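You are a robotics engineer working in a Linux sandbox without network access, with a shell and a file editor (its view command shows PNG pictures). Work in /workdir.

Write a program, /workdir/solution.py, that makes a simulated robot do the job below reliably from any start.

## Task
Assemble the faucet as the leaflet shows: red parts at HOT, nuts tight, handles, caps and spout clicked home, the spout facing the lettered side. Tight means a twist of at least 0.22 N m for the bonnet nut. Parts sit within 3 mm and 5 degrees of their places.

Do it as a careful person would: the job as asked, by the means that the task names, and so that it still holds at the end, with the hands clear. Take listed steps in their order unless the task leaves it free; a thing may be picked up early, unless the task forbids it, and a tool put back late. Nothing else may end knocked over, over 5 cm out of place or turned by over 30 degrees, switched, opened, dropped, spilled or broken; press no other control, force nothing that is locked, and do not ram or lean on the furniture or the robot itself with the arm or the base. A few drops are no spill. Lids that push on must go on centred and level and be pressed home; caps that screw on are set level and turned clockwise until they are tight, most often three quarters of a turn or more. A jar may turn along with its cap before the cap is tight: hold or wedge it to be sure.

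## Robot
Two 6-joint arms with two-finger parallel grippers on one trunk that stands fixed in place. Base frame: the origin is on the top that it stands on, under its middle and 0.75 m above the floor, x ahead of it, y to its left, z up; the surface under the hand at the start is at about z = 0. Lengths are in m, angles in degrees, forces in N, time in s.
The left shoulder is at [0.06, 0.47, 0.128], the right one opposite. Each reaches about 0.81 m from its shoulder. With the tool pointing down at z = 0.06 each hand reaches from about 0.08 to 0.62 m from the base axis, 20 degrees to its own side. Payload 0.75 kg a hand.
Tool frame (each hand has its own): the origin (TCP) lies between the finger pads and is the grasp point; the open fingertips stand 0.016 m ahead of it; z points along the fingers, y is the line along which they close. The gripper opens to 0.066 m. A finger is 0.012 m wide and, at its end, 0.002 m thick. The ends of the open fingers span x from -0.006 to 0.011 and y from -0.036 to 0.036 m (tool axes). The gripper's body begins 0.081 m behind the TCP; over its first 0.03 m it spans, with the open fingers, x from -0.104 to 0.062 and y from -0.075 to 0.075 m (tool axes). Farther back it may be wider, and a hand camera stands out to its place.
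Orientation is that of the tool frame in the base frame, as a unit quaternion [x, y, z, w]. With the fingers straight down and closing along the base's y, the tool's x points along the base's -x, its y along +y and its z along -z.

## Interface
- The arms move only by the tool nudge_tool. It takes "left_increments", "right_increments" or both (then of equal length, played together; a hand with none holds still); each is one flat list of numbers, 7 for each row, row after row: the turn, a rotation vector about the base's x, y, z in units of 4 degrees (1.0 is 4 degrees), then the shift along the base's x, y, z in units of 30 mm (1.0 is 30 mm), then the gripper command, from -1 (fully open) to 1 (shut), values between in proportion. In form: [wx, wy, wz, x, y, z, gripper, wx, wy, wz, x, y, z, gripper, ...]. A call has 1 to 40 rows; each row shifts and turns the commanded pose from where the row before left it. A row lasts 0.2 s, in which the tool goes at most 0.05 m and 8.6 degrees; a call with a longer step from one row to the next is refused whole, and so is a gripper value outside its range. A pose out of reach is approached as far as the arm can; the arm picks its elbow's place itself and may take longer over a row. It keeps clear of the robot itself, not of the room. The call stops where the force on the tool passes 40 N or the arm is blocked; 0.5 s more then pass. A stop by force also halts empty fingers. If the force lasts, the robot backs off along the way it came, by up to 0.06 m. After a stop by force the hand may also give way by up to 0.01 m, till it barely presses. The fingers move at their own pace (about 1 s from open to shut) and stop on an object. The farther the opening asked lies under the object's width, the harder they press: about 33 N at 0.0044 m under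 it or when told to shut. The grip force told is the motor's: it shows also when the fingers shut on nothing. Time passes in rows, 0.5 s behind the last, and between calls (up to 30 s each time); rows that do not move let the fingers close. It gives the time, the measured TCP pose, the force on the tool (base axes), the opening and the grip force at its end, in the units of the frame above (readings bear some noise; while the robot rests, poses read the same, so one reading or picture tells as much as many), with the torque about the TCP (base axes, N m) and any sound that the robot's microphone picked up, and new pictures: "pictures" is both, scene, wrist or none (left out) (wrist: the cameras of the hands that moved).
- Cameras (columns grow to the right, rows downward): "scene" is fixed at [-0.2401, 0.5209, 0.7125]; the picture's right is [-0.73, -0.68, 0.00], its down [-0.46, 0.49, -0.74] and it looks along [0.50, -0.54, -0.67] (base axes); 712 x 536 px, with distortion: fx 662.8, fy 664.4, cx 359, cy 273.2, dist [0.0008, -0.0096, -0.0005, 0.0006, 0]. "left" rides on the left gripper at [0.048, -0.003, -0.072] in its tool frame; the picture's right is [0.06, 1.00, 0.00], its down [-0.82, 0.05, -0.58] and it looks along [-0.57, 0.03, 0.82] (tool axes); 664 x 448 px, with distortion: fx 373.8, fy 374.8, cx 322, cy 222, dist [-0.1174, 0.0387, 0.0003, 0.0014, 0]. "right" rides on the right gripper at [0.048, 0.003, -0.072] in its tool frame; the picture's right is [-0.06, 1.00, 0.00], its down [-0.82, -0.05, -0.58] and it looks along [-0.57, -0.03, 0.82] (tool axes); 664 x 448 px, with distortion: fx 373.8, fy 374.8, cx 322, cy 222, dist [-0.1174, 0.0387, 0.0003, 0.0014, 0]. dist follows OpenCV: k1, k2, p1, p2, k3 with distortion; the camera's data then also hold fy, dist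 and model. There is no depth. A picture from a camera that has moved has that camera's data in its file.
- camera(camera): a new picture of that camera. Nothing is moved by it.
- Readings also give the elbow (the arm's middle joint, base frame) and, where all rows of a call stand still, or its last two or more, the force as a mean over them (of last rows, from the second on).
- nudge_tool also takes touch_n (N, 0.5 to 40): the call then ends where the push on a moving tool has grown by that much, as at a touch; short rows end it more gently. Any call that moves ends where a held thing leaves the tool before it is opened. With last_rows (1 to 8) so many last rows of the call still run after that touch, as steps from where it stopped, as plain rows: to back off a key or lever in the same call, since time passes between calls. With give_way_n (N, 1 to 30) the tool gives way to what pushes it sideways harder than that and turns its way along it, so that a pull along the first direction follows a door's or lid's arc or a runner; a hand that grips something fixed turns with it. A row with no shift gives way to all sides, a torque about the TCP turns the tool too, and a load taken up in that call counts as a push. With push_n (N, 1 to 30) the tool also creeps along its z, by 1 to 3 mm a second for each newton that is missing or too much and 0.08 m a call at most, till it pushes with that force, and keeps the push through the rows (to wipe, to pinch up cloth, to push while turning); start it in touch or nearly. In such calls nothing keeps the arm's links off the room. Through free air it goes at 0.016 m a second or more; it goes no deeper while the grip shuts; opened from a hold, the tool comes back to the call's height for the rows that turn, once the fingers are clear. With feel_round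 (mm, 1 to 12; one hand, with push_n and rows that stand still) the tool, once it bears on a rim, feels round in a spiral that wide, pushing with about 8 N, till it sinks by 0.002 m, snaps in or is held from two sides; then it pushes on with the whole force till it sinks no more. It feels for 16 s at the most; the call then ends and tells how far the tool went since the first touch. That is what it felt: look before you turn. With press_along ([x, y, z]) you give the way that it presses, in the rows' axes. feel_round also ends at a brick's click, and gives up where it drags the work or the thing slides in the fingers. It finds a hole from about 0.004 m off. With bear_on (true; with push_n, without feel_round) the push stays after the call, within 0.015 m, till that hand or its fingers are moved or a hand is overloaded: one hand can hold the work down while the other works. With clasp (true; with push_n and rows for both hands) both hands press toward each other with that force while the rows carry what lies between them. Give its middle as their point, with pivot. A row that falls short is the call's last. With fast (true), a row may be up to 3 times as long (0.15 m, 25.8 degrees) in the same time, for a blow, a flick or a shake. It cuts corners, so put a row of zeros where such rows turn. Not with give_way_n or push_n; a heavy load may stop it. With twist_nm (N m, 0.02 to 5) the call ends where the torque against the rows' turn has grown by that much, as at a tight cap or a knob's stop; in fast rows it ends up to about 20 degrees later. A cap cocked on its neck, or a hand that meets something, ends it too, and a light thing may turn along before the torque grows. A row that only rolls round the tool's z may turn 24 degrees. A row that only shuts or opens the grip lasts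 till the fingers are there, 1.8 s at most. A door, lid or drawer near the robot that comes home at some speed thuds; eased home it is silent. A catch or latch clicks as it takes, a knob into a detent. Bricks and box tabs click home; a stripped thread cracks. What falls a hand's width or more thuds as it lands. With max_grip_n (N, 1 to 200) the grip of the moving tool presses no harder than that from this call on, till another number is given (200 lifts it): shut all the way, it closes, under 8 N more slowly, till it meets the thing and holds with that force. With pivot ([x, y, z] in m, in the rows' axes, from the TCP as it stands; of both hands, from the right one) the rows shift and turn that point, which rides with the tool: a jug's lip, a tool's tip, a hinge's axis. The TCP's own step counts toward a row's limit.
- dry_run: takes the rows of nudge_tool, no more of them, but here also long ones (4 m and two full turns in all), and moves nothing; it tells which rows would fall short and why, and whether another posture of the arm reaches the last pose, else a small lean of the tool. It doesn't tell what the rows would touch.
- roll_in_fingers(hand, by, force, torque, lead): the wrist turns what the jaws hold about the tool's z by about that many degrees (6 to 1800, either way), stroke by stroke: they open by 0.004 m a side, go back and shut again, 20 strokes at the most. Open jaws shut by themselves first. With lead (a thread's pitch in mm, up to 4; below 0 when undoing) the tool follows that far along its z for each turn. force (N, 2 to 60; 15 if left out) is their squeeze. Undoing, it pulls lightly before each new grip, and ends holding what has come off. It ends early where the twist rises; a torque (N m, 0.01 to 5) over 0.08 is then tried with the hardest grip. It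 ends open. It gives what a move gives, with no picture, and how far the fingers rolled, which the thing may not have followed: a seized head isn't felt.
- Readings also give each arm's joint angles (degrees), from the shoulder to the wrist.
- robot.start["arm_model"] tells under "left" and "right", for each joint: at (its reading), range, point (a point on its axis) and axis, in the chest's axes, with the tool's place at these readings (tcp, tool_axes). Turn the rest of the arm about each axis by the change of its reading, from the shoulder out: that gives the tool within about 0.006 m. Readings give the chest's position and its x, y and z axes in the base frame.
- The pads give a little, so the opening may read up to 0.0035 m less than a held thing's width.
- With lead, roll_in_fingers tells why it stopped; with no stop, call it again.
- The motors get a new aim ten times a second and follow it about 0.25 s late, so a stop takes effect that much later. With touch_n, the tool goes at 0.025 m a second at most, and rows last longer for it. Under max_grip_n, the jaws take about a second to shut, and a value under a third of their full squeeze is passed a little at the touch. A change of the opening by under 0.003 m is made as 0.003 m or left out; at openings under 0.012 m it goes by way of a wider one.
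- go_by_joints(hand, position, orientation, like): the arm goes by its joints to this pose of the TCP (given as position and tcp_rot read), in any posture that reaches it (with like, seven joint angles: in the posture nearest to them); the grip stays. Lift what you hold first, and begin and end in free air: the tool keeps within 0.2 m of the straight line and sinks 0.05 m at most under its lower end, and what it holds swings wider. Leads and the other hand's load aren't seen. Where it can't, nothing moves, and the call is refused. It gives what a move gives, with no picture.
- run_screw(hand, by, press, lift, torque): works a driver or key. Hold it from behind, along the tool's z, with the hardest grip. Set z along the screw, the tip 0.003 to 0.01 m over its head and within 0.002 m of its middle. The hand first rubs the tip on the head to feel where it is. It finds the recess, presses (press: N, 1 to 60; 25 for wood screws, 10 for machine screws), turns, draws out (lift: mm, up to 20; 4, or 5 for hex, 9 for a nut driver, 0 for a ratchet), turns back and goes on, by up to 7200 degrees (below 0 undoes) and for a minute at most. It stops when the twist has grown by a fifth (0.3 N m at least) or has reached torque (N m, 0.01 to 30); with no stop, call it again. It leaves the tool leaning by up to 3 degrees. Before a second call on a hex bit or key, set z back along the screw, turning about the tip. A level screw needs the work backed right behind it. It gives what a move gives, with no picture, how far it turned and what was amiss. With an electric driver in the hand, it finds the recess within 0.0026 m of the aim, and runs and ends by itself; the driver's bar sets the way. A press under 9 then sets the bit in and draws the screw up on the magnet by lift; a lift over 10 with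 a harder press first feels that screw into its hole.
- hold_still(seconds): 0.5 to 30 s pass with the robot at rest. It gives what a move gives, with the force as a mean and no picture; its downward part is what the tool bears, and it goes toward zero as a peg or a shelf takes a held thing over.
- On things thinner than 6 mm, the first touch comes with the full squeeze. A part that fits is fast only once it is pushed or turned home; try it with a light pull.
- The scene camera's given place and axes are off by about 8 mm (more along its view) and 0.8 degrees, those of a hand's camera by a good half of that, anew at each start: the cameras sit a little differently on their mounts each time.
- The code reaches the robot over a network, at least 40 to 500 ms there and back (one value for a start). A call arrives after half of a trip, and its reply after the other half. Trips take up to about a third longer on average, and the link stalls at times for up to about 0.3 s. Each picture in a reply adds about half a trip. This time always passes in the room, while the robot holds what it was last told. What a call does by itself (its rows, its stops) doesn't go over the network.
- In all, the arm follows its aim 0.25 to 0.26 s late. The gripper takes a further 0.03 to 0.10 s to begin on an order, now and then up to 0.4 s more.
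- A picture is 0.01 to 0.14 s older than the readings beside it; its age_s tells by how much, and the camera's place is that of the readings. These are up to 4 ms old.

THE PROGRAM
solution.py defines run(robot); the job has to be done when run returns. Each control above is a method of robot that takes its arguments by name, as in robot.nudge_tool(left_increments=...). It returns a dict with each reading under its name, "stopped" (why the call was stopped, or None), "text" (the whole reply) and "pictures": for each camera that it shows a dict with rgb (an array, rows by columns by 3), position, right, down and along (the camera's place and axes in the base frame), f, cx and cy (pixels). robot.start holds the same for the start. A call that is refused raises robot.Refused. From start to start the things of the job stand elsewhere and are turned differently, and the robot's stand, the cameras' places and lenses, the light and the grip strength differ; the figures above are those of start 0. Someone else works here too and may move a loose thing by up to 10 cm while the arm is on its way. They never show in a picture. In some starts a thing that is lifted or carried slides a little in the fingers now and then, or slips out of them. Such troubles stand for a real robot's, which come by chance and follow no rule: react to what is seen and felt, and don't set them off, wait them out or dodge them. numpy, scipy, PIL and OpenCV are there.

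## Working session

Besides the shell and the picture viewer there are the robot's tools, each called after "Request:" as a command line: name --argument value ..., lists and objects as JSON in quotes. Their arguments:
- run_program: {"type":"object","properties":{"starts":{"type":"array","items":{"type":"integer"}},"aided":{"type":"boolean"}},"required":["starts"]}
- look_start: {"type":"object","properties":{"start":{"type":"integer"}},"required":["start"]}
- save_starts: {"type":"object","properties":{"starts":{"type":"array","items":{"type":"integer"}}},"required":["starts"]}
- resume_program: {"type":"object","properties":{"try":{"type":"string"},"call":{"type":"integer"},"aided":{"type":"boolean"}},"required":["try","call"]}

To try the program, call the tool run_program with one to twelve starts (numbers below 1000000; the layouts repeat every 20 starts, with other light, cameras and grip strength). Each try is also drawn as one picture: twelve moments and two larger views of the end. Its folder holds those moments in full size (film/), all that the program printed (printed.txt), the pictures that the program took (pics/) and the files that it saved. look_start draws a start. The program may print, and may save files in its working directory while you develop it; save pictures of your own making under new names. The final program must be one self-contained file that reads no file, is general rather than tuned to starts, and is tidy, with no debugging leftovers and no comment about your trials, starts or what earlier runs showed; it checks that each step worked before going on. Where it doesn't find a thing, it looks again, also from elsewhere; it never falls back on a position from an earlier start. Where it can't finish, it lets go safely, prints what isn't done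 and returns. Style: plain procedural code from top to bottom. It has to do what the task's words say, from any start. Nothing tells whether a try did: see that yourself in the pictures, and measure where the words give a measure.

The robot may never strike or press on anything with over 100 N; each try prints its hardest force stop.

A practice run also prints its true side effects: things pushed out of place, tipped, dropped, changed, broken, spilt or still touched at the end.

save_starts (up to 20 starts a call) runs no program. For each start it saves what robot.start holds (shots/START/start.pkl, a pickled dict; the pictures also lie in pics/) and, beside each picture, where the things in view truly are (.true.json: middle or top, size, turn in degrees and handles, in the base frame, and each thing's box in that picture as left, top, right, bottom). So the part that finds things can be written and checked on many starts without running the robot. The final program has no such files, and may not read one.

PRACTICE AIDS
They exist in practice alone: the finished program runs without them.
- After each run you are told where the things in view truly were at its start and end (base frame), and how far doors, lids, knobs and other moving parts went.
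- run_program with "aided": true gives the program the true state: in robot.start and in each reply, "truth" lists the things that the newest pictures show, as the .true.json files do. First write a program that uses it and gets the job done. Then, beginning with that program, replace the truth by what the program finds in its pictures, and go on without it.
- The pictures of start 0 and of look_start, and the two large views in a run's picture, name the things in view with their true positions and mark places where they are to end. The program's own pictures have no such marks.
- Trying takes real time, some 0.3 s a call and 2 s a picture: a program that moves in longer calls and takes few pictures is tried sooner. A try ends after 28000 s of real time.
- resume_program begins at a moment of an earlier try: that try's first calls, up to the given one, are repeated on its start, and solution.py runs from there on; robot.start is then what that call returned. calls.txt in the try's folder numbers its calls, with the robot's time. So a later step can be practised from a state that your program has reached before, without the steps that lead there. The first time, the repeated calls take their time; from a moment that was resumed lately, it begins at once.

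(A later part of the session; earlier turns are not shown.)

```bash
cd /workdir; cat src/75_mount.py
```

```text
# ---------------------------------------------------------------- mounting parts on the body

WAY_IN = {"valve": (20, 20, 13), "nut": (40, 6.6, 3), "bell": (53.5, 4.5, 2.4), "sleeve": (23.5, 23.5, 17), "handle": (14, 14, 8),
          "cap": (3.5, 3.5, 2.8), "spout": (20, 20, 12)}  # mm over its place: clear of all, at the narrow entry, surely inside
OVERSHOOT = {"valve": 0.7, "nut": 0.4, "bell": 1.0, "sleeve": 1.3, "handle": -0.2, "cap": 0.6, "spout": 0.0}  # mm a held part lies beyond its outline's fit
PECKS = ([(0, 0), (-1.5, 0), (1.5, 0), (0, 1.5), (0, -1.5)], [(0, 0), (3, 0), (-3, 0), (0, 0), (1.5, 1.5), (-1.5, -1.5)],
         [(1.5, -1.5), (-1.5, 1.5), (0, 3), (0, -3), (0, 0)])  # mm ahead and aside at which the entry is felt for
CLICKS = {"handle": 27, "cap": 24, "spout": 30}  # the hardest push, in N, on the parts that click home
TIP = np.array([2.3, 0.0, 16.3]) * MM  # the end of the shut fingers


def hide_held(view):
    """A copy of the view in which what the hand holds counts as covered."""
    arm = S.arm[view.hand]
    view = SimpleNamespace(**vars(view))
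    if arm.held is not None:
        eye = apply(inverse(view.tool @ arm.grip), view.camera[:3, 3])
        pixels = project(view, apply(view.tool @ arm.grip, part_edges(arm.held.kind, arm.held.colour, eye)[:, :3]))
        hull = [cv2.convexHull(np.clip(pixels, -2000, 2000).astype(np.int32))]
        view.covered = cv2.polylines(cv2.fillPoly(view.covered.copy(), hull, 255), hull, True, 255, 9)
    return view


def see_body(view):
    """Correct the body's place, which a push or a person may have changed; whether the view shows it."""
    view = hide_held(view)
    guesses = [S.body] + [guess for guess in [label_guess(view)] if guess is not None]
    fits = [fit_body(view, guess, reaches, (0.01, 0.01, 1e-4, 1e-3, 1e-3, 0.05))
            for guess in guesses for reaches in ((4, 3, 3), (20, 14, 9, 5, 3, 3))]
    match, share, body = max(fits, key=lambda fit: fit[1] * fit[0].tried)
    marks = match_edges(view, carried(body, landmarks(apply(inverse(body), view.camera[:3, 3]))), 3)
    met = (np.abs(misfit(view, marks, marks.points, 1.0)[0]) < 1.5).sum()
    say("body", round(share, 2), match.tried, "marks", met, marks.tried, dpose(S.body, body))  #dev
    if share < 0.35 or met < max(15, 0.45 * marks.tried):
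        shot("nobody", view, [body_outline(view)])  #dev
        return False
    for part in S.parts:
        if part.boss is not None:
            part.pose = body @ inverse(S.body) @ part.pose
    S.body = body
    return True


def find_body(hand):
    """Look for the body from higher up."""
    for x, y in ((0, 0.05), (0, -0.03), (0.07, 0.12), (-0.07, 0.12)):
        view = look_at(hand, apply(S.body, [x, y * SIDE[hand], 0.04]), 0, 0.3)
        if view is not None and see_body(view):
            return
    raise Trouble("the faucet body is not to be seen")


def peephole(hand, T, target):
    """T moved level, if there is room, so that the camera sees the target past the held part."""
    ray, way = T[:3, :3] @ spin([0, -1, 0], 8.5)[:, 2], target - (T @ camera_mount(hand))[:3, 3]
    aside = shifted(T, way - ray * way[2] / ray[2])
    near = np.linalg.norm(aside[:3, 3] - T[:3, 3]) < 0.07
    return aside if near and free_posture(hand, aside, obstacles(hand), 0.003) is not None else T


def hover(hand, place):
    """Hold the part centred over a place, given in the body's frame; gives the tool pose that seats it there."""
    arm = S.arm[hand]
    clear = WAY_IN[arm.held.kind][0] * MM * UP
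    for _ in range(4):
        aimed = best_turn(hand, [S.body @ place]) @ inverse(arm.grip)
        place = inverse(S.body) @ aimed @ arm.grip
        travel(hand, peephole(hand, shifted(aimed, clear + 0.018 * UP), (S.body @ place)[:3, 3] + clear))
        view = look(hand)
        see_held(hand, view)
        if not see_body(view):
            find_body(hand)
            travel(hand, shifted(S.body @ place @ inverse(arm.grip), clear + 0.018 * UP))
        shot("hover", view, [body_outline(view), held_outline(view, hand)])  #dev
        T = S.body @ place @ inverse(arm.grip)
        if np.linalg.norm(difference(aimed, T) / [0.008, 0.008, 0.008, 0.1, 0.1, 0.1]) < 1:
            glide(hand, shifted(T, clear + 0.018 * UP), 0.01)
            settle(hand, shifted(T, clear + 0.008 * UP), 1 * MM, 3 * MM, arm.grip[:3, 3])
            return T
    raise Trouble("the %s cannot be brought over its place" % name_of(arm.held))


def run_up(hand, T, point, entry):
    """The pose from which the shoulder alone swings this point of the tool through its entry, and the tool square at T."""
    arm = S.arm[hand]
    _, joints, axes = forward(hand, arm.q + arm.error[:6])
    lever = np.cross(axes[1], apply(T, point) - joints[1])[2]
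    at, over = (pose(joints[1], spin(axes[1], np.degrees(rise / lever))) @ pose(-joints[1]) @ T for rise in (entry, entry + 0.005))
    return shifted(over, (apply(T, point) - apply(at, point)) * [1, 1, 0])


def sink(hand, T, point, inside, hardest):
    """Lower this point of the tool to where T puts it by strides of the shoulder, pressing only below the height `inside`.

    Gives the height left, infinite if the point slid off sideways, and whether it clicked."""
    arm, lead = S.arm[hand], press_lead(hand)
    sag, drag = leads(hand, arm.q)
    rest, push, touched = arm.q + sag, 0.0, None
    miss = apply(tool_pose(hand), point) - apply(T, point)
    for stride in range(1, 40):
        command = rest + push * lead
        command[1] = rest[1] + drag[1] + 3 * stride * lead[1]
        reply = send(hand, [command])
        before, miss = miss, apply(tool_pose(hand), point) - apply(T, point)
        held_up = felt(hand) > 4 and before[2] - miss[2] < 0.0012
        say("   sink", round(push), (miss * 1e3).round(1), err(hand, T)[3:], ft(hand))  #dev
        if reply.get("heard") == "snap":
            return miss[2], True
        if miss[2] < inside and felt(hand) > 4:
            push, touched = felt(hand) + 3 * held_up, miss if touched is None else touched
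        if touched is not None and np.hypot(*(miss - touched)[:2]) > 0.0035:
            return np.inf, False
        if reply["stopped"] or miss[2] < -0.004 or (held_up and felt(hand) > (hardest if miss[2] < inside else 4.5)):
            break
    return miss[2], False


def seat(hand, place, hardest):
    """Feel the held part onto a place on the body, press it with up to this force and let go."""
    arm = S.arm[hand]
    part, place, highest = arm.held, inverse(S.body) @ place, 0.0
    clear, entry, inside = np.array(WAY_IN[part.kind]) * MM
    for pecks in PECKS:
        T, foot = hover(hand, place), arm.grip[:3, 3]
        for ahead, aside in pecks:
            aim = shifted(T, spin(UP, tool_yaw(T)) @ [ahead - OVERSHOOT[part.kind], aside, 0] * MM)
            height = (apply(tool_pose(hand), foot) - apply(T, foot))[2]
            low = np.clip(highest - entry + inside - 0.001, inside, inside + 0.002)
            if height > entry + 0.016:
                settle(hand, shifted(aim, height * UP), 0.7 * MM, 3 * MM, foot)
                if not creep(hand, run_up(hand, aim, foot, entry), foot):
                    say("CREEP MET", (ahead, aside), err(hand, T), ft(hand))  #dev
                    glide(hand, shifted(tool_pose(hand), 0.006 * UP))
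                    continue
            settle(hand, run_up(hand, aim, foot, entry), 0.5 * MM, 1.5 * MM, foot)
            height, part.clicked = sink(hand, aim, foot, low + 0.001 * (part.kind in CLICKS), hardest)
            if part.clicked or height < low:
                let_go(hand)
                return
            say("STUCK", (ahead, aside), round(height * 1e3, 1))  #dev
            relax(hand)
            if height == np.inf:
                break
            highest = max(highest, height)
            glide(hand, shifted(tool_pose(hand), 0.004 * UP))
        glide(hand, shifted(T, (clear + 0.012) * UP), 0.008)
    raise Trouble("the %s does not go onto its place" % name_of(part))


def side_views(target, distance):
    """Pictures of a place on the body from two sides, by the hand that is there if it can."""
    near = min(HANDS, key=lambda hand: np.linalg.norm(tool_pose(hand)[:3, 3] - target))
    stands = [(hand, heading(target - S.arm[hand].points[1])) for hand in (near, other_hand(near))]
    for hand, yaw in [(near, tool_yaw(tool_pose(near)))] + stands:
        park(other_hand(hand))
        views = [view for view in (look_at(hand, target, yaw + turn, distance, 10) for turn in (-35, 35)) if view is not None]
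        if any(see_body(view) for view in views[::-1]):
            return views
    find_body(hand)
    raise Trouble("the faucet cannot be seen from near by")


def measure(part):
    """Look at a mounted part from two sides; gives its height over its seat, its lean and its turn."""
    home = seat_pose(part.kind, part.boss)
    target = apply(home, (STACKS[part.kind][-1][2] - 5 if part.kind != "spout" else 110) * MM * UP)
    views = side_views(target, 0.25 if part.kind == "spout" else 0.17)
    home, fits, yaws = seat_pose(part.kind, part.boss), [], [heading(part.pose[:3, 0])]
    if part.kind == "spout":
        poses = [pose(home[:3, 3], spin(UP, yaw)) for yaw in range(0, 360, 3)]
        ranked = scan(views, lambda eye: part_edges("spout", None, eye), poses, np.outer([0, 2, 5, 10], MM * UP), 4)
        yaws += [heading(T[:3, 0]) for _, T in ranked[:2]]
    for T in [pose(home[:3, 3] + height * MM * UP, spin(UP, yaw)) for yaw in yaws for height in (0, 3, 6, 10, 15, 20)]:
        fits.append(new_part(part.kind, T, part.colour))
        fits[-1].share = fit_part(fits[-1], views, (8, 5, 3, 3), [1.5 * MM, 1.5 * MM, 4 * MM, 0.04, 0.04, 0.15])
    found = max(fits, key=lambda fit: fit.evidence)
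    say("measure", name_of(part), round(found.share, 2), dpose(home, alike(part.kind, found.pose, home)), [round(f.evidence) for f in fits], seat_truth(part))  #dev
    for view in views: shot("measure", view, [outline(view, part.kind, part.colour, found.pose)])  #dev
    if found.share < 0.55 * SURE[part.kind] and not part.clicked:
        forget(part)
        raise Trouble("the %s is not on its place" % name_of(part))
    part.pose = alike(part.kind, found.pose, home)
    return part.pose[2, 3] - home[2, 3], angle(part.pose[:3, 2], UP), wrapped(heading(part.pose[:3, 0]) - heading(home[:3, 0]))


def come_over(part, height, point, pitches, opening):
    """Bring a hand just over a mounted part; gives it and the pose that puts this point of the tool on the axis at this height."""
    for _ in range(3):
        home = seat_pose(part.kind, part.boss)
        tools = np.array([home @ pose(height * MM * UP, facing(yaw, pitch)) @ pose(-point)
                          for yaw in range(0, 360, 15) for pitch in pitches])
        costs = np.array([grasp_costs(hand, part, home, tools) + postures(hand, tools)[0][:, 5] ** 2 for hand in HANDS])
        if not np.isfinite(costs.min()):
            break
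        k, turn = np.unravel_index(costs.argmin(), costs.shape)
        hand, grasp = HANDS[k], inverse(S.body) @ tools[turn]
        S.attempt = [(hand, tools[turn])]
        park(other_hand(hand))
        S.arm[hand].opening = opening
        travel(hand, shifted(tools[turn], 0.03 * UP))
        if see_body(look(hand)):
            return hand, S.body @ grasp
        find_body(hand)
    raise Trouble("no hand gets over the %s" % name_of(part))


def roll(part, height, sense):
    """Roll the nut up to a turn and a half; gives how far, and whether it ended at the torque that counts as tight."""
    hand, T = come_over(part, height + 11, PINCH * [0, 0, 1], [0], 0.056)
    rolled = 0.0
    for _ in range(3):
        glide(hand, backed(T, 0.002), 0.008)
        settle(hand, T, 0.7 * MM, 1.5 * MM)
        reply = S.robot.roll_in_fingers(hand=hand, by=180 * sense, force=20, torque=0.3 if sense > 0 else 0.5, lead=1.5 * sense)
        take_readings(reply)
        S.arm[hand].lead = leads(hand, S.arm[hand].q)[0]
        say("rolled", reply["fingers rolled"], reply["strokes"], err(hand, T), ft(hand))  #dev
        rolled += abs(reply["fingers rolled"])
        set_fingers(hand, 0.056)
        if reply["stopped"]:
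            break
    glide(hand, backed(T, 0.03))
    return rolled, "rose to the torque" in (reply["stopped"] or "")


def tighten(part):
    """Roll the nut down until the twist has twice in a row risen to the torque asked for."""
    rolled, stops = 0.0, 0
    for _ in range(9):
        turned_by, tight = roll(part, max(4.0 - rolled / 240, 0), 1)
        rolled, stops = rolled + turned_by, (stops + 1 if turned_by < 45 else 1) * tight
        if stops == 2:
            return
    raise Trouble("the nut does not come tight")


def press(part):
    """Push a handle or a cap home with the shut fingertips."""
    hand, T = come_over(part, STACKS[part.kind][-1][2], TIP, range(-20, 21, 5), 0.0)
    glide(hand, shifted(T, 0.014 * UP))
    settle(hand, run_up(hand, T, TIP, 0.005), 0.7 * MM, 2 * MM, TIP)
    part.clicked = sink(hand, T, TIP, 0.008, 30)[1]
    relax(hand)
    glide(hand, shifted(T, 0.04 * UP))
    set_fingers(hand, OPEN)


def swivel(part):
    """Turn the spout in its boss towards the lettered side, as far as one grasp allows; press it home if it needs but little."""
    tools, measured = grasps("spout")[:, 0], part.pose
    turn = wrapped(heading(S.body[:3, 0]) + 180 - heading(measured[:3, 0]))
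    yaws = np.linspace(0, turn, int(abs(turn) / 15) + 2)
    stages = [measured @ pose([0, 0, 0], spin(UP, yaw)) for yaw in yaws]
    costs = np.maximum.accumulate([[grasp_costs(hand, part, T, T @ tools) for hand in HANDS] for T in stages])
    costs = (costs + (np.abs(turn - yaws) / 5 + REGRASP * (yaws != turn))[:, None, None])[1:]
    if not np.isfinite(costs.min()):
        raise Trouble("no hand can turn the spout")
    stage, k, row = np.unravel_index(costs.argmin(), costs.shape)
    hand, move = HANDS[k], SimpleNamespace(hand=HANDS[k], grasp=tools[row])
    say("SWIVEL", move.hand, round(costs.min(), 1), round(turn), round(yaws[stage + 1]), apply(move.grasp, PINCH).round(3), round(angle(move.grasp[:3, 2], -UP)))  #dev
    approach(part, move, 1.0)
    part.pose = untwisted(part.pose, measured)
    close_on(part, move)
    try:
        grip, home = inverse(tool_pose(hand)) @ part.pose, seat_pose("spout", part.boss)
        start = pose([*home[:2, 3], part.pose[2, 3]], spin(UP, heading(measured[:3, 0])))
        for yaw in np.linspace(0, yaws[stage + 1], int(abs(yaws[stage + 1]) / 12) + 2)[1:]:
            goal = start @ pose([0, 0, 0], spin(UP, yaw)) @ inverse(grip)
            glide(hand, goal, turn=3.0)
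            say("   turned", round(yaw), err(hand, goal), ft(hand))  #dev
        if abs(turn) < 5:
            part.clicked = sink(hand, shifted(goal, -0.003 * UP), grip[:3, 3], 0.012, CLICKS["spout"])[1]
        part.pose = tool_pose(hand) @ grip
    finally:
        relax(hand, [0.0])
        set_fingers(hand, opening_for("spout"))
    draw_back(hand)
```

```bash
cd /workdir; cat src/90_main.py; cat offline.py; cat solution_drop.py; cat solution_dev.py
```

```text
# ---------------------------------------------------------------- the job

STEPS = [("valve", "red", "hot"), ("valve", "blue", "cold"), ("nut", None, "hot"), ("nut", None, "cold"),
         ("sleeve", None, "middle"), ("bell", None, "hot"), ("bell", None, "cold"), ("handle", None, "hot"),
         ("handle", None, "cold"), ("cap", "red", "hot"), ("cap", "blue", "cold"), ("spout", None, "middle")]
NEAR = ((-0.11, 0.28, 0), (0.03, 0.28, 0), (0.16, 0.26, 0), (0.03, 0.13, -90), (0.03, 0.27, -90), (0.02, 0.41, -90))
WIDE = ((-0.12, 0.05, 0), (0.1, 0.05, 0), (-0.12, 0.12, -90), (0.14, 0.12, -90), (0.17, 0.3, -60), (0.1, 0.46, 0), (0.1, 0.44, 60))


def survey(targets):
    """Pictures of the table from above; each target is x, y and yaw in the body's frame, mirrored for the right hand."""
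    views = []
    for hand in HANDS:
        park(other_hand(hand))
        S.arm[hand].opening = OPEN
        views += [look_at(hand, apply(S.body, [x, y * SIDE[hand], 0]), yaw * SIDE[hand], 0.36) for x, y, yaw in targets]
    return [view for view in views if view is not None]


def first_look():
    """Calibrate, and find the boards, the leaflet and the parts."""
    calibrate()
    S.scenery = [solid(S.body @ pose([0, 0, 0.11]), [0.5, 0.6, 0.11]), solid(S.body @ pose([0.4, 0, 0.14]), [0.18, 0.4, 0.14])]
    views = survey(NEAR)
    for view in views:
        calibrate_body(place_camera(view))
    refine_calibration()
    views = [place_camera(view) for view in views]
    find_scenery(views)
    find_parts(views)
    say(calib_str()); say("missing", missing())  #dev
    search_far()


def look_round(point):
    """Pictures of a place from three sides."""
    hand = "left" if point[1] > 0 else "right"
    park(other_hand(hand))
    S.arm[hand].opening = OPEN
    bearing = heading(point - S.arm[hand].points[1])
    return [view for view in (look_at(hand, point, bearing + turn, 0.3) for turn in (-55, 0, 55)) if view is not None]


def examine(point, near, radius):
    """Look at a place for missing parts that lie within this radius of any of the near points."""
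    views = look_round(point)
    places = [place for place in odd_places(views) if np.linalg.norm(near - place[1], axis=1).min() < radius]
    fits = fits_at(places, (True, False)) + standing_spout(views)
    for part in fits:
        part.strayed = True
    say("examine", (point * 1e3).round(), [(name_of(f), round(f.score, 2), round(f.share, 2), (middle(f) * 1e3).round(), round(angle(f.pose[:3, 2], UP)), pose_truth(f)) for f in fits[:3]])  #dev
    for view in views: shot("examine", view, [outline(view, f.kind, f.colour, f.pose) for f in fits[:1]])  #dev
    adopt(fits, 0.5)


def examine_boss(kind, colour, boss):
    """Look whether a falling part has caught on its boss."""
    home = seat_pose(kind, boss)
    views = look_round(home[:3, 3] + 0.02 * UP)
    if views and any(see_body(view) for view in views):
        rolls = [spin(UP, yaw) for yaw in range(0, 360, 10)] if kind == "spout" else attitudes(kind, True)
        poses = [seat_pose(kind, boss) @ pose(height * MM * UP, R) for height in range(0, int(WAY_IN[kind][0]) + 5, 4) for R in rolls]
        ranked = scan(views, lambda eye: part_edges(kind, colour, eye), poses, square_grid(0.009, 0.003), 2)
        part = best_fit(kind, colour, leading(ranked, 5), views, (8, 6, 4, 3, 3, 2))
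        say("on boss", name_of(part), round(part.share, 2), dpose(home, part.pose), pose_truth(part))  #dev
        for view in views: shot("boss", view, [outline(view, kind, colour, part.pose)])  #dev
        S.parts += [part] * bool(part.share > SURE[kind])


def search_near(kind, colour, boss):
    """Look for lost parts where the table has changed, round the place where one was last seen, and on the boss."""
    changes, done, last = changed_places(), [], S.last_seen * [1, 1, 0]
    say("changes", (np.array(changes) * 1e3).round().tolist())  #dev
    for point in changes:
        if len(done) < 5 and missing() and all(np.linalg.norm(point - other) > 0.07 for other in done):
            examine(point, np.array(changes), 0.045)
            done.append(point)
    if missing():
        examine(last, last[None], 0.13)
    if (kind, colour) in missing() and np.linalg.norm((seat_pose(kind, boss)[:3, 3] - last)[:2]) < 0.07:
        examine_boss(kind, colour, boss)
    S.last_seen = None


def search_far():
    """Look over the whole table for the missing parts, and closely at whatever may be one."""
    for targets in (NEAR, WIDE):
        if missing():
            views = survey(targets)
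            for guess in sorted(fits_at(odd_places(views), (True, False)) + standing_spout(views), key=likelihood)[:-6:-1]:
                if guess.score > 0.35 and (guess.kind, guess.colour) in missing():
                    examine(middle(guess), middle(guess)[None], 0.035)
    say("after search missing", missing())  #dev


def locate(kind, colour, boss):
    """The loose parts of this kind; what has gone astray is looked for first."""
    if S.last_seen is not None:
        search_near(kind, colour, boss)
    for _ in range(3):
        if not loose(kind, colour):
            search_far()
        if loose(kind, colour):
            return loose(kind, colour)
        S.phantoms = []
    raise Hopeless("no %s is to be seen" % kind)


def loose(kind, colour):
    return [part for part in S.parts if (part.kind, part.colour, part.boss) == (kind, colour, None)]


def next_move(parts, boss):
    """The best move for one of these parts; if all are hemmed in, one that takes a neighbour out of the way."""
    neighbours = [other for other in S.parts if other.boss is None and other.kind != "spout"
                  and 0 < min(np.linalg.norm(middle(other) - middle(part)) for part in parts) < 0.085]
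    neighbours.sort(key=lambda other: min(np.linalg.norm(middle(other) - middle(part)) for part in parts))
    for group, goal in [(parts, boss)] + [([other], None) for other in neighbours]:
        moves = [move for move in (plan(part, goal) for part in group) if move is not None]
        if moves:
            return min(moves, key=lambda move: move.cost)
    for part in parts:
        forget(part, doubted=True)
    raise Trouble("no hand can take the %s as it lies" % name_of(parts[0]))


def fetch(kind, colour, boss):
    """Get a part into a hand that can mount it, putting it down and taking it anew as often as that needs.

    Gives the hand and the place to seat it in; a spout may be seated askew, to be turned afterwards."""
    leeway = 1.0
    for _ in range(12):
        move = next_move(locate(kind, colour, boss), boss)
        part = move.part
        say("PLAN", name_of(part), boss, move.hand, round(move.cost, 1), "tilt", round(angle((part.pose @ move.grasp)[:3, 2], -UP)), "at", (part.pose[:3, 3] * 1e3).round(), "to", None if move.stop is None else (move.stop[:3, 3] * 1e3).round())  #dev
        if not approach(part, move, leeway):
            leeway = min(leeway + 0.7, 3.0)
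            continue
        leeway = 1.0
        take(part, move)
        if move.stop is None:
            return move.hand, shifted(seat_pose(kind, boss), 0.005 * (kind == "nut") * UP)
        if kind == "spout" and move.stop[2, 2] > 0.9:
            return move.hand, move.stop
        put_down(move.hand, move.stop)
    raise Trouble("the %s cannot be brought to hand" % kind)


def note_table():
    """Keep a picture of the table, so that what moves later can be told."""
    S.before = scene_view()


def mount(kind, colour, boss):
    """Do one step of the leaflet, or what is left of it, and check it."""
    part = next((part for part in S.parts if (part.kind, part.boss) == (kind, boss)), None)
    if part is None:
        hand, place = fetch(kind, colour, boss)
        part = S.arm[hand].held
        askew = angle(place[:3, 0], seat_pose(kind, boss)[:3, 0]) > 1
        seat(hand, place, 6 if askew else CLICKS.get(kind, 6))
        part.boss = boss
    if kind == "nut":
        tighten(part)
    height, lean, turn = measure(part)
    if kind in ("handle", "cap") and not part.clicked and height < 0.007 and abs(turn) < 4:
        press(part)
        height, lean, turn = measure(part)
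    for _ in range(6 * (kind == "spout")):
        if height < 0.012 and not part.clicked:
            swivel(part)
            height, lean, turn = measure(part)
    if kind == "spout" and part.clicked and abs(turn) > 5:
        raise Hopeless("the spout has clicked home %.0f degrees askew" % abs(turn))
    say("RESULT", name_of(part), boss, part.clicked, round(height * 1e3, 1), round(lean, 1), round(turn, 1))  #dev
    if not part.clicked and (height > 0.0025 or lean > 4.5 or kind in CLICKS):
        for _ in range(2 * (kind == "nut")):
            roll(part, max(height / MM, 3), -1)
        part.boss = None
        raise Trouble("the %s does not sit right" % name_of(part))
    part.done = True


def recover():
    """After trouble: bring the hands into free air, and set down what they still hold."""
    S.spoilt, S.attempt = S.spoilt + S.attempt, []
    for hand, arm in S.arm.items():
        part = arm.held
        if clearance(hand, arm.q, obstacles(hand)) < 0.01:
            relax(hand)
            draw_back(hand)
        if part is None:
            arm.opening = OPEN
            continue
        part.pose = tool_pose(hand) @ arm.grip
        if part.kind == "spout":
            stands = (seat_pose("spout", "middle"), shifted(S.holder, 0.009 * UP))
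            seat(hand, best_turn(hand, [T @ pose([0, 0, 0], spin(UP, yaw)) for T in stands for yaw in range(0, 360, 15)]), 6)
        else:
            places = [pose(point) for point in spots(part, 6) + roomy_spots(part, 6)]
            set_down(hand, best_turn(hand, places + lying(part), tippings(part.kind)), 0.03)
            forget(part)


def release():
    """Lower what a hand still holds until it touches, and let go."""
    for hand, arm in S.arm.items():
        while arm.held is not None:
            T = tool_pose(hand)
            if glide(hand, shifted(T, -0.03 * UP), 0.004, contact=True, touch_n=4)["stopped"] or T[2, 3] < 0.03:
                let_go(hand)


def attempt(action, *arguments):
    """Try an action; gives the trouble that it ran into, if any."""
    try:
        action(*arguments)
    except (Trouble, S.robot.Refused) as trouble:
        say("TROUBLE", trouble, where())  #dev
        return trouble
    return None


def insist(action, *arguments):
    """Try an action until it works, recovering in between; gives the last trouble if it never does."""
    S.spoilt = []
    trouble = attempt(action, *arguments)
    for _ in range(10):
        if trouble is not None and not isinstance(trouble, Hopeless):
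            trouble = attempt(recover) or attempt(action, *arguments)
    return trouble


def clear_away():
    """Leave both hands empty, open and well away from the work."""
    for hand in HANDS:
        S.arm[hand].opening = OPEN if S.arm[hand].held is None else 0.0
        park(hand)


def undone():
    """The steps of the leaflet that are still to be done."""
    done = [(part.kind, part.colour, part.boss) for part in S.parts if part.done]
    return [step for step in STEPS if step not in done]


def run(robot):
    begin(robot)
    trouble = insist(first_look)
    checkpoint("found")  #dev
    work(trouble)  #dev
def work(trouble=None):  #dev
    for _ in range(2 * len(STEPS)):
        if undone() and trouble is None:
            trouble = insist(note_table) or insist(mount, *undone()[0])
            checkpoint("step%d" % (len(STEPS) - len(undone())) + "x" * (trouble is not None))  #dev
    if undone():
        if insist(recover) is not None:
            attempt(release)
        print("Stopped, because %s." % (trouble or "parts keep coming loose"))
        print("Not done: %s." % ", ".join("%s (%s)" % (kind, boss) for kind, _, boss in undone()))
    insist(clear_away)
    say("END", len(undone()))  #dev
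import pickle,glob,numpy as np,cv2,time
import prog as P
from prog import *
from tools_mosaic import mosaic
np.set_printoptions(precision=2,suppress=True,linewidth=170)
def recs(run): return [dict(pickle.load(open(f,'rb')),file=f) for f in sorted(glob.glob(f'/workdir/runs/{run}/rec/*.pkl'))]
def init(start):
    S.arm={h:load_arm(start,h) for h in HANDS}; take_readings(start); S.calibration=[]; S.body=np.eye(4); S.body_seen=False; S.parts=[]
def viewof(d,h=None):
    h=h or [k for k in d['pictures'] if k!='scene'][0]
    take_readings(d); v=make_view(h,d['pictures'][h]); v.rgb=d['pictures'][h]['rgb']; return v
def show(v,pts=(),scale=1,box=None,cols=((0,255,0),(0,0,255),(255,0,255),(255,255,0)),gamma=1):
    rgb=v.rgb if hasattr(v,'rgb') else (cv2.cvtColor(v.lab,cv2.COLOR_Lab2RGB)*255).astype(np.uint8)
    im=(255*(rgb[...,::-1]/255.)**gamma).astype(np.uint8); x0=y0=0
    if box is not None:
        x0,y0=int(box[0]-box[2]),int(box[1]-box[2]); im=cv2.warpAffine(im,np.float32([[1,0,-x0],[0,1,-y0]]),(2*int(box[2]),2*int(box[2])))
    im=cv2.resize(im,None,fx=scale,fy=scale,interpolation=cv2.INTER_CUBIC)
    for k,Q in enumerate(pts):
        for u,w in Q:
            if abs(u)<3000 and abs(w)<3000: cv2.circle(im,(int(round((u-x0+.5)*scale-.5)),int(round((w-y0+.5)*scale-.5))),1,cols[k%len(cols)],-1)
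    return im[::-1,::-1].copy()
def calib_str():
    return ' | '.join(f"{h[0]} {np.degrees(a.error[:6]).round(1)} {(a.error[6:9]*1e3).round(1)} {np.degrees(a.error[9:]).round(1)}" for h,a in S.arm.items())+f" body {(S.body[:2,3]*1e3).round(1)} {heading(S.body[:3,0]):.2f}"
from devrun import truth_parts, things, readlog, KIND
def loadrun(run):
    R=recs(run); init(R[0]); S.parts=[]; S.scenery=[]; S.shapes=build_shapes()
    return R
def view(d,h=None):
    for k in HANDS: S.arm[k].error=d['errors'][k].copy()
    S.body=d['body']
    v=viewof(d,h); v.n=d['n']; v.tag=d['tag']; return v
def crop(v,c,size,out=260,pts=(),gamma=.8):
    px=project(v,c); dist=np.linalg.norm(c-v.camera[:3,3]); r=max(8,int(size/dist*374/2))
    return cv2.resize(show(v,pts,out/(2*r),(px[0],px[1],r),gamma=gamma),(out,out))
def outline_px(v,p):
    e=part_edges(p.kind,p.colour,apply(inverse(p.pose),v.camera[:3,3])); return project(v,apply(p.pose,e[:,:3]))
def side(v,p,x=(-32,32),z=(-6,60),k=7,gamma=.8):
    """rectified side view on the plane through the axis, mm grid"""
    ax=p.pose[:3,2]; u=unit(np.cross(ax,v.camera[:3,3]-p.pose[:3,3]))
    X,Z=np.meshgrid(np.arange(x[0],x[1],1/k),np.arange(z[1],z[0],-1/k))
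    px=project(v,p.pose[:3,3]+(X[...,None]*u+Z[...,None]*ax)*MM); g=px.astype(np.float32)
    im=cv2.remap(v.rgb[...,::-1].copy(),g[...,0],g[...,1],cv2.INTER_CUBIC); im=(255*(im/255.)**gamma).astype(np.uint8)
    for a in range(-200,201,5):
        for b in range(-200,301,5): cv2.circle(im,(int((a-x[0])*k),int((z[1]-b)*k)),2 if a%10==0 and b%10==0 else 1,(0,255,0) if a and b else (0,0,255),-1)
    return im
from devrun import gauge
def load(run):
    R=loadrun(run); D=[d for d in R if d['tag']=='survey']; V=[view(d) for d in D]
    T={}
    for d in R:
        for t in d.get('truth') or []:
            if 'centre' in t: T[(t['name'],tuple(np.round(t['centre'],2)))]=t
    return V,list(T.values())
def recal(run,extra=True):
    R=loadrun(run); seen=set(); V=[]
    for d in R[1:]:
        h=[k for k in d['pictures'] if k!='scene'][0]; v=viewof(d,h); v.n=d['n']
        if d['tag']=='survey': V.append(v); continue
        if h not in seen: calibrate_fingers(v); seen.add(h)
        else: calibrate_body(v)
    refine_calibration()
    if extra:
        ok=[calibrate_body(place_camera(v)) for v in V]; refine_calibration()
    for v in V: place_camera(v)
    T={}
    for d in R:
        for t in d.get('truth') or []:
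            if 'centre' in t: T[(t['name'],tuple(np.round(t['centre'],2)))]=t
    return V,list(T.values())
import sys; sys.path.insert(0,'/workdir')
from devrun import *
RUN,CK,*ROWS=open('/workdir/tmp/resume.txt').read().split()
ROWS=[int(x) for x in ROWS]
D=dict(left=None)
gv,cg,co=P.grip_value,P.check_grip,P.close_on
def grip_value(hand):
    if D['left'] is not None and S.arm[hand].held is not None:
        D['left']-=1
        if D['left']<0: return float(np.clip(1-2*(S.arm[hand].width+0.012)/OPEN,-1,1))
    return gv(hand)
def check_grip(hand):
    if D['left'] is not None and D['left']<0:
        D['left']=None; say('DROPPED at',(tool_pose(hand)[:3,3]*1e3).round()); stay(hand,3); stay(hand,3)
        if S.arm[hand].held is not None: say('not dropped')
    cg(hand)
def close_on(part,move):
    co(part,move)
    if ROWS and part.boss is None: D['left']=ROWS.pop(0)
P.grip_value,P.check_grip,P.close_on=grip_value,check_grip,close_on
def run(robot):
    restore(robot,RUN,CK)
    guarded(P.work)
import sys; sys.path.insert(0,'/workdir')
from devrun import *
def run(robot):
    guarded(P.run,Logged(robot))
```

```bash
cd /workdir; cat devrun.py; ls runs | tail -30; ls runs/034_start21/rec | tail -60 | tr '\n' ' '
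```

```text
"""dev harness: logging wrapper + checkpoints"""
import sys,os,pickle,time,copy,traceback
sys.path.insert(0,'/workdir')
import numpy as np
import prog as P
from prog import *
np.set_printoptions(precision=2,suppress=True,linewidth=170)
class Logged:
    def __init__(s,robot):
        s.robot=robot; s.start=robot.start; s.Refused=robot.Refused; s.n=0; s.truth=robot.start.get('truth'); s.tag=''
        os.makedirs('rec',exist_ok=True); s.f=open('log.pkl','wb'); s.txt=open('dev.txt','w'); s.last=robot.start; s.all={}
        s.rec('start',{},robot.start)
    def say(s,*a):
        print(f'[{s.n} t{s.last.get("t",0):.0f}]',*a,file=s.txt,flush=True)
    def rec(s,name,kw,r):
        d={k:v for k,v in r.items() if k!='pictures'}; d.update(call=name,kw=kw,n=s.n,tag=s.tag)
        if 't' in r: s.last=r
        if r.get('truth'): s.truth=r['truth']
        if r.get('pictures'):
            extra={}
            if hasattr(S,'arm'): extra=dict(errors={h:a.error.copy() for h,a in S.arm.items()},body=getattr(S,'body',None))
            base=d if 't' in r else dict({k:v for k,v in s.last.items() if k!='pictures'},**d)
            pickle.dump(dict(base,pictures=r['pictures'],**extra),open(f'rec/{s.n:04d}.pkl','wb'))
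        pickle.dump(d,s.f); s.f.flush()
        if name!='start' and (r.get('stopped') or r.get('heard')):
            s.say('   >>',name,str(r.get('stopped'))[:90],r.get('heard'))
    def __getattr__(s,name):
        f=getattr(s.robot,name)
        def call(**kw):
            r=f(**kw); s.n+=1; s.rec(name,kw,r); return r
        return call
def checkpoint(name):
    r=S.robot; d={k:v for k,v in vars(S).items() if k not in('robot','reply')}
    if 'calibration' in d: d['calibration']=[]
    pickle.dump(dict(state=d,n=r.n,t=r.last['t'],truth=r.truth),open(f'ck_{name}.pkl','wb')); r.say('CHECKPOINT',name,r.n)
def restore(robot,run,name):
    c=pickle.load(open(f'/workdir/runs/{run}/ck_{name}.pkl','rb')); vars(S).update(c['state']); S.robot=Logged(robot); S.robot.n=c['n']
    S.robot.truth=S.robot.truth or c['truth']
    S.robot.say('restored',run,name,c['t'],robot.start.get('t'))
    take_readings(robot.start)
    return S.robot
def things(name,r=None):
    return [t for t in (r or S.robot.truth) if t['name']==name]
def calib_str():
    return ' | '.join(f"{h[0]} {np.degrees(a.error[:6]).round(1)} {(a.error[6:9]*1e3).round(1)} {np.degrees(a.error[9:]).round(1)}" for h,a in S.arm.items())+f" body {(S.body[:2,3]*1e3).round(1)} {heading(S.body[:3,0]):.2f}"
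def err(hand,T):
    d=difference(T,tool_pose(hand)); return np.r_[d[:3]*1e3,np.degrees(d[3:])].round(2)
def readlog(run):
    out=[]
    with open(f'/workdir/runs/{run}/log.pkl','rb') as f:
        while True:
            try: out.append(pickle.load(f))
            except EOFError: return out
KIND={'hot valve':('valve','red'),'cold valve':('valve','blue'),'bonnet nut':('nut',None),'bell cover':('bell',None),'spout sleeve':('sleeve',None),'cross handle':('handle',None),'hot index cap':('cap','red'),'cold index cap':('cap','blue'),'gooseneck spout':('spout',None)}
def gauge(truth):
    """transform taking true base coords to calibrated coords, from the body"""
    b=things('faucet body',truth)[0]; return S.body@inverse(pose([*b['centre'][:2],0],spin(UP,b['yaw']+90)))
def truth_parts(truth,G=np.eye(4)):
    out=[]
    for t in truth:
        if t['name'] in KIND and 'size' in t:
            k,c=KIND[t['name']]; c0=np.array(t['centre'])
            if k=='spout':
                R=spin(UP,t['yaw']-90); T=pose(c0-R@[0.0465,0,0.095],R)
            else:
                R=spin(UP,t['yaw'])@spin([0,1,0],t['tilt']); T=pose(c0-R[:,2]*t['size'][2]/2,R)
            p=new_part(k,G@T,c); p.truth=t; p.centre=apply(G,c0); out.append(p)
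    return out
def truth_leaflet(truth):
    L=things('faucet leaflet',truth)
    if not L: return [solid(S.body@pose([0.38,0,0.1]),[0.2,0.33,0.17])]
    L=L[0]; F=pose([*L['centre'][:2],0],spin(UP,L['yaw']+90))@pose([-0.0965,0,0],spin([0,1,0],17))
    return [solid(F@pose([0.05,0,0.14]),[0.05,0.21,0.14])]
def ft(hand):
    r=S.reply; return f"F{np.round(r[hand+'_contact_force'],1)} M{np.round(r[hand+'_ft_torque'],2)} w{r[hand+'_grip_width']*1e3:.1f} g{r[hand+'_grip_force']}"
def dpose(A,B):
    d=difference(A,B); return np.r_[d[:3]*1e3,np.degrees(d[3:])].round(2)
def find(kind,colour=None,k=0): return [p for p in S.parts if p.kind==kind and p.colour==colour][k]
def snap(name,v,pts=(),gamma=.8): cv2.imwrite(name+'.png',show(v,pts,gamma=gamma))
def show(v,pts=(),gamma=1):
    im=(255*cv2.cvtColor(v.lab,cv2.COLOR_Lab2BGR).clip(0,1)**gamma).astype(np.uint8)
    for k,Q in enumerate(pts):
        for u,w in Q:
            if abs(u)<3000 and abs(w)<3000: cv2.circle(im,(int(round(u)),int(round(w))),1,((0,255,0),(255,0,255),(255,255,0))[k%3],-1)
    return im[::-1,::-1].copy()
def outline(v,kind,colour,T): return project(v,apply(T,part_edges(kind,colour,apply(inverse(T),v.camera[:3,3]))[:,:3]))
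def held_outline(v,hand):
    a=S.arm[hand]; return outline(v,a.held.kind,a.held.colour,v.tool@a.grip)
def body_outline(v): return project(v,apply(S.body,body_edges(apply(inverse(S.body),v.camera[:3,3]))[:,:3]))
def say(*a): S.robot.say(*a)
def shot(name,v,pts=()):
    os.makedirs('shots',exist_ok=True); cv2.imwrite(f'shots/{S.robot.n:04d}_{len(os.listdir("shots")):03d}_{name}.jpg',show(v,pts,gamma=.8))
def true_of(part,near):
    T=S.robot.truth
    if not T or not things('faucet body',T): return None
    c=[q for q in truth_parts(T,gauge(T)) if (q.kind,q.colour)==(part.kind,part.colour)]
    return min(c,key=lambda q:np.linalg.norm(q.centre-near)) if c else None
def centre_of(kind,T): return apply(T,[0.0465,0,0.095]) if kind=='spout' else apply(T,STACKS[kind][-1][2]/2*MM*UP)
def held_truth(hand,G):
    p=S.arm[hand].held; T=tool_pose(hand)@G; c=centre_of(p.kind,T); q=true_of(p,c)
    return '' if q is None else f"TRUTH d{((q.centre-c)*1e3).round(1)} tilt {q.truth['tilt']} vs {angle(T[:3,2],UP):.0f}"
def seat_truth(p):
    c=centre_of(p.kind,seat_pose(p.kind,p.boss)); q=true_of(p,c)
    return '' if q is None else f"TRUTH d{((q.centre-c)*1e3).round(1)} tilt {q.truth['tilt']} yaw {q.truth['yaw']-things('faucet body')[0]['yaw']}"
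def pose_truth(p):
    c=centre_of(p.kind,p.pose); q=true_of(p,c)
    return '' if q is None else f"TRUTH d{((q.centre-c)*1e3).round(1)} tilt {q.truth['tilt']}"
def where():
    tb=sys.exc_info()[2]; loc=[]
    for fr,_ in traceback.walk_tb(tb): loc.append((fr.f_code.co_name,{k:v for k,v in fr.f_locals.items() if isinstance(v,(str,float,int,np.ndarray)) or k in('part','move')}))
    d={k:v for k,v in vars(S).items() if k not in('robot','reply')}; d['calibration']=[]
    pickle.dump(dict(state=d,n=S.robot.n,t=S.robot.last['t'],truth=S.robot.truth,frames=loc),open(f'ck_tr{S.robot.n}.pkl','wb'))
    return ' < '.join(f.name for f in traceback.extract_tb(sys.exc_info()[2])[::-1][:6])
for _n in 'where pose_truth say shot err ft dpose outline held_outline body_outline checkpoint calib_str held_truth seat_truth'.split(): setattr(P,_n,globals()[_n])
def guarded(f,*a):
    try: f(*a)
    except Exception: say(traceback.format_exc())
026_start28
026_start29
026_start30
026_start31
026_start34
026_start35
026_start36
026_start38
027_start24
027_start30
027_start31
027_start36
028_start2
029_start31
029_start43
029_start46
029_start47
029_start50
029_start59
030_start59
031_start59
032_start21
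032_start25
032_start32
032_start33
032_start37
032_start66
033_start100
033_start104
034_start21
1077.pkl 1079.pkl 1081.pkl 1083.pkl 1085.pkl 1087.pkl 1089.pkl 1091.pkl 1093.pkl 1095.pkl 1097.pkl 1100.pkl 1102.pkl 1104.pkl 1106.pkl 1108.pkl 1110.pkl 1112.pkl 1114.pkl 1116.pkl 1118.pkl 1120.pkl 1122.pkl 1125.pkl 1127.pkl 1129.pkl 1132.pkl 1134.pkl 1136.pkl 1139.pkl 1141.pkl 1143.pkl 1145.pkl 1147.pkl 1149.pkl 1151.pkl 1153.pkl 1155.pkl 1157.pkl 1160.pkl 1162.pkl 1164.pkl 1166.pkl 1168.pkl 1170.pkl 1172.pkl 1175.pkl 1177.pkl 1179.pkl 1181.pkl 1183.pkl 1186.pkl 1188.pkl 1190.pkl 1192.pkl 1194.pkl 1196.pkl 1199.pkl 1201.pkl 1203.pkl 
```

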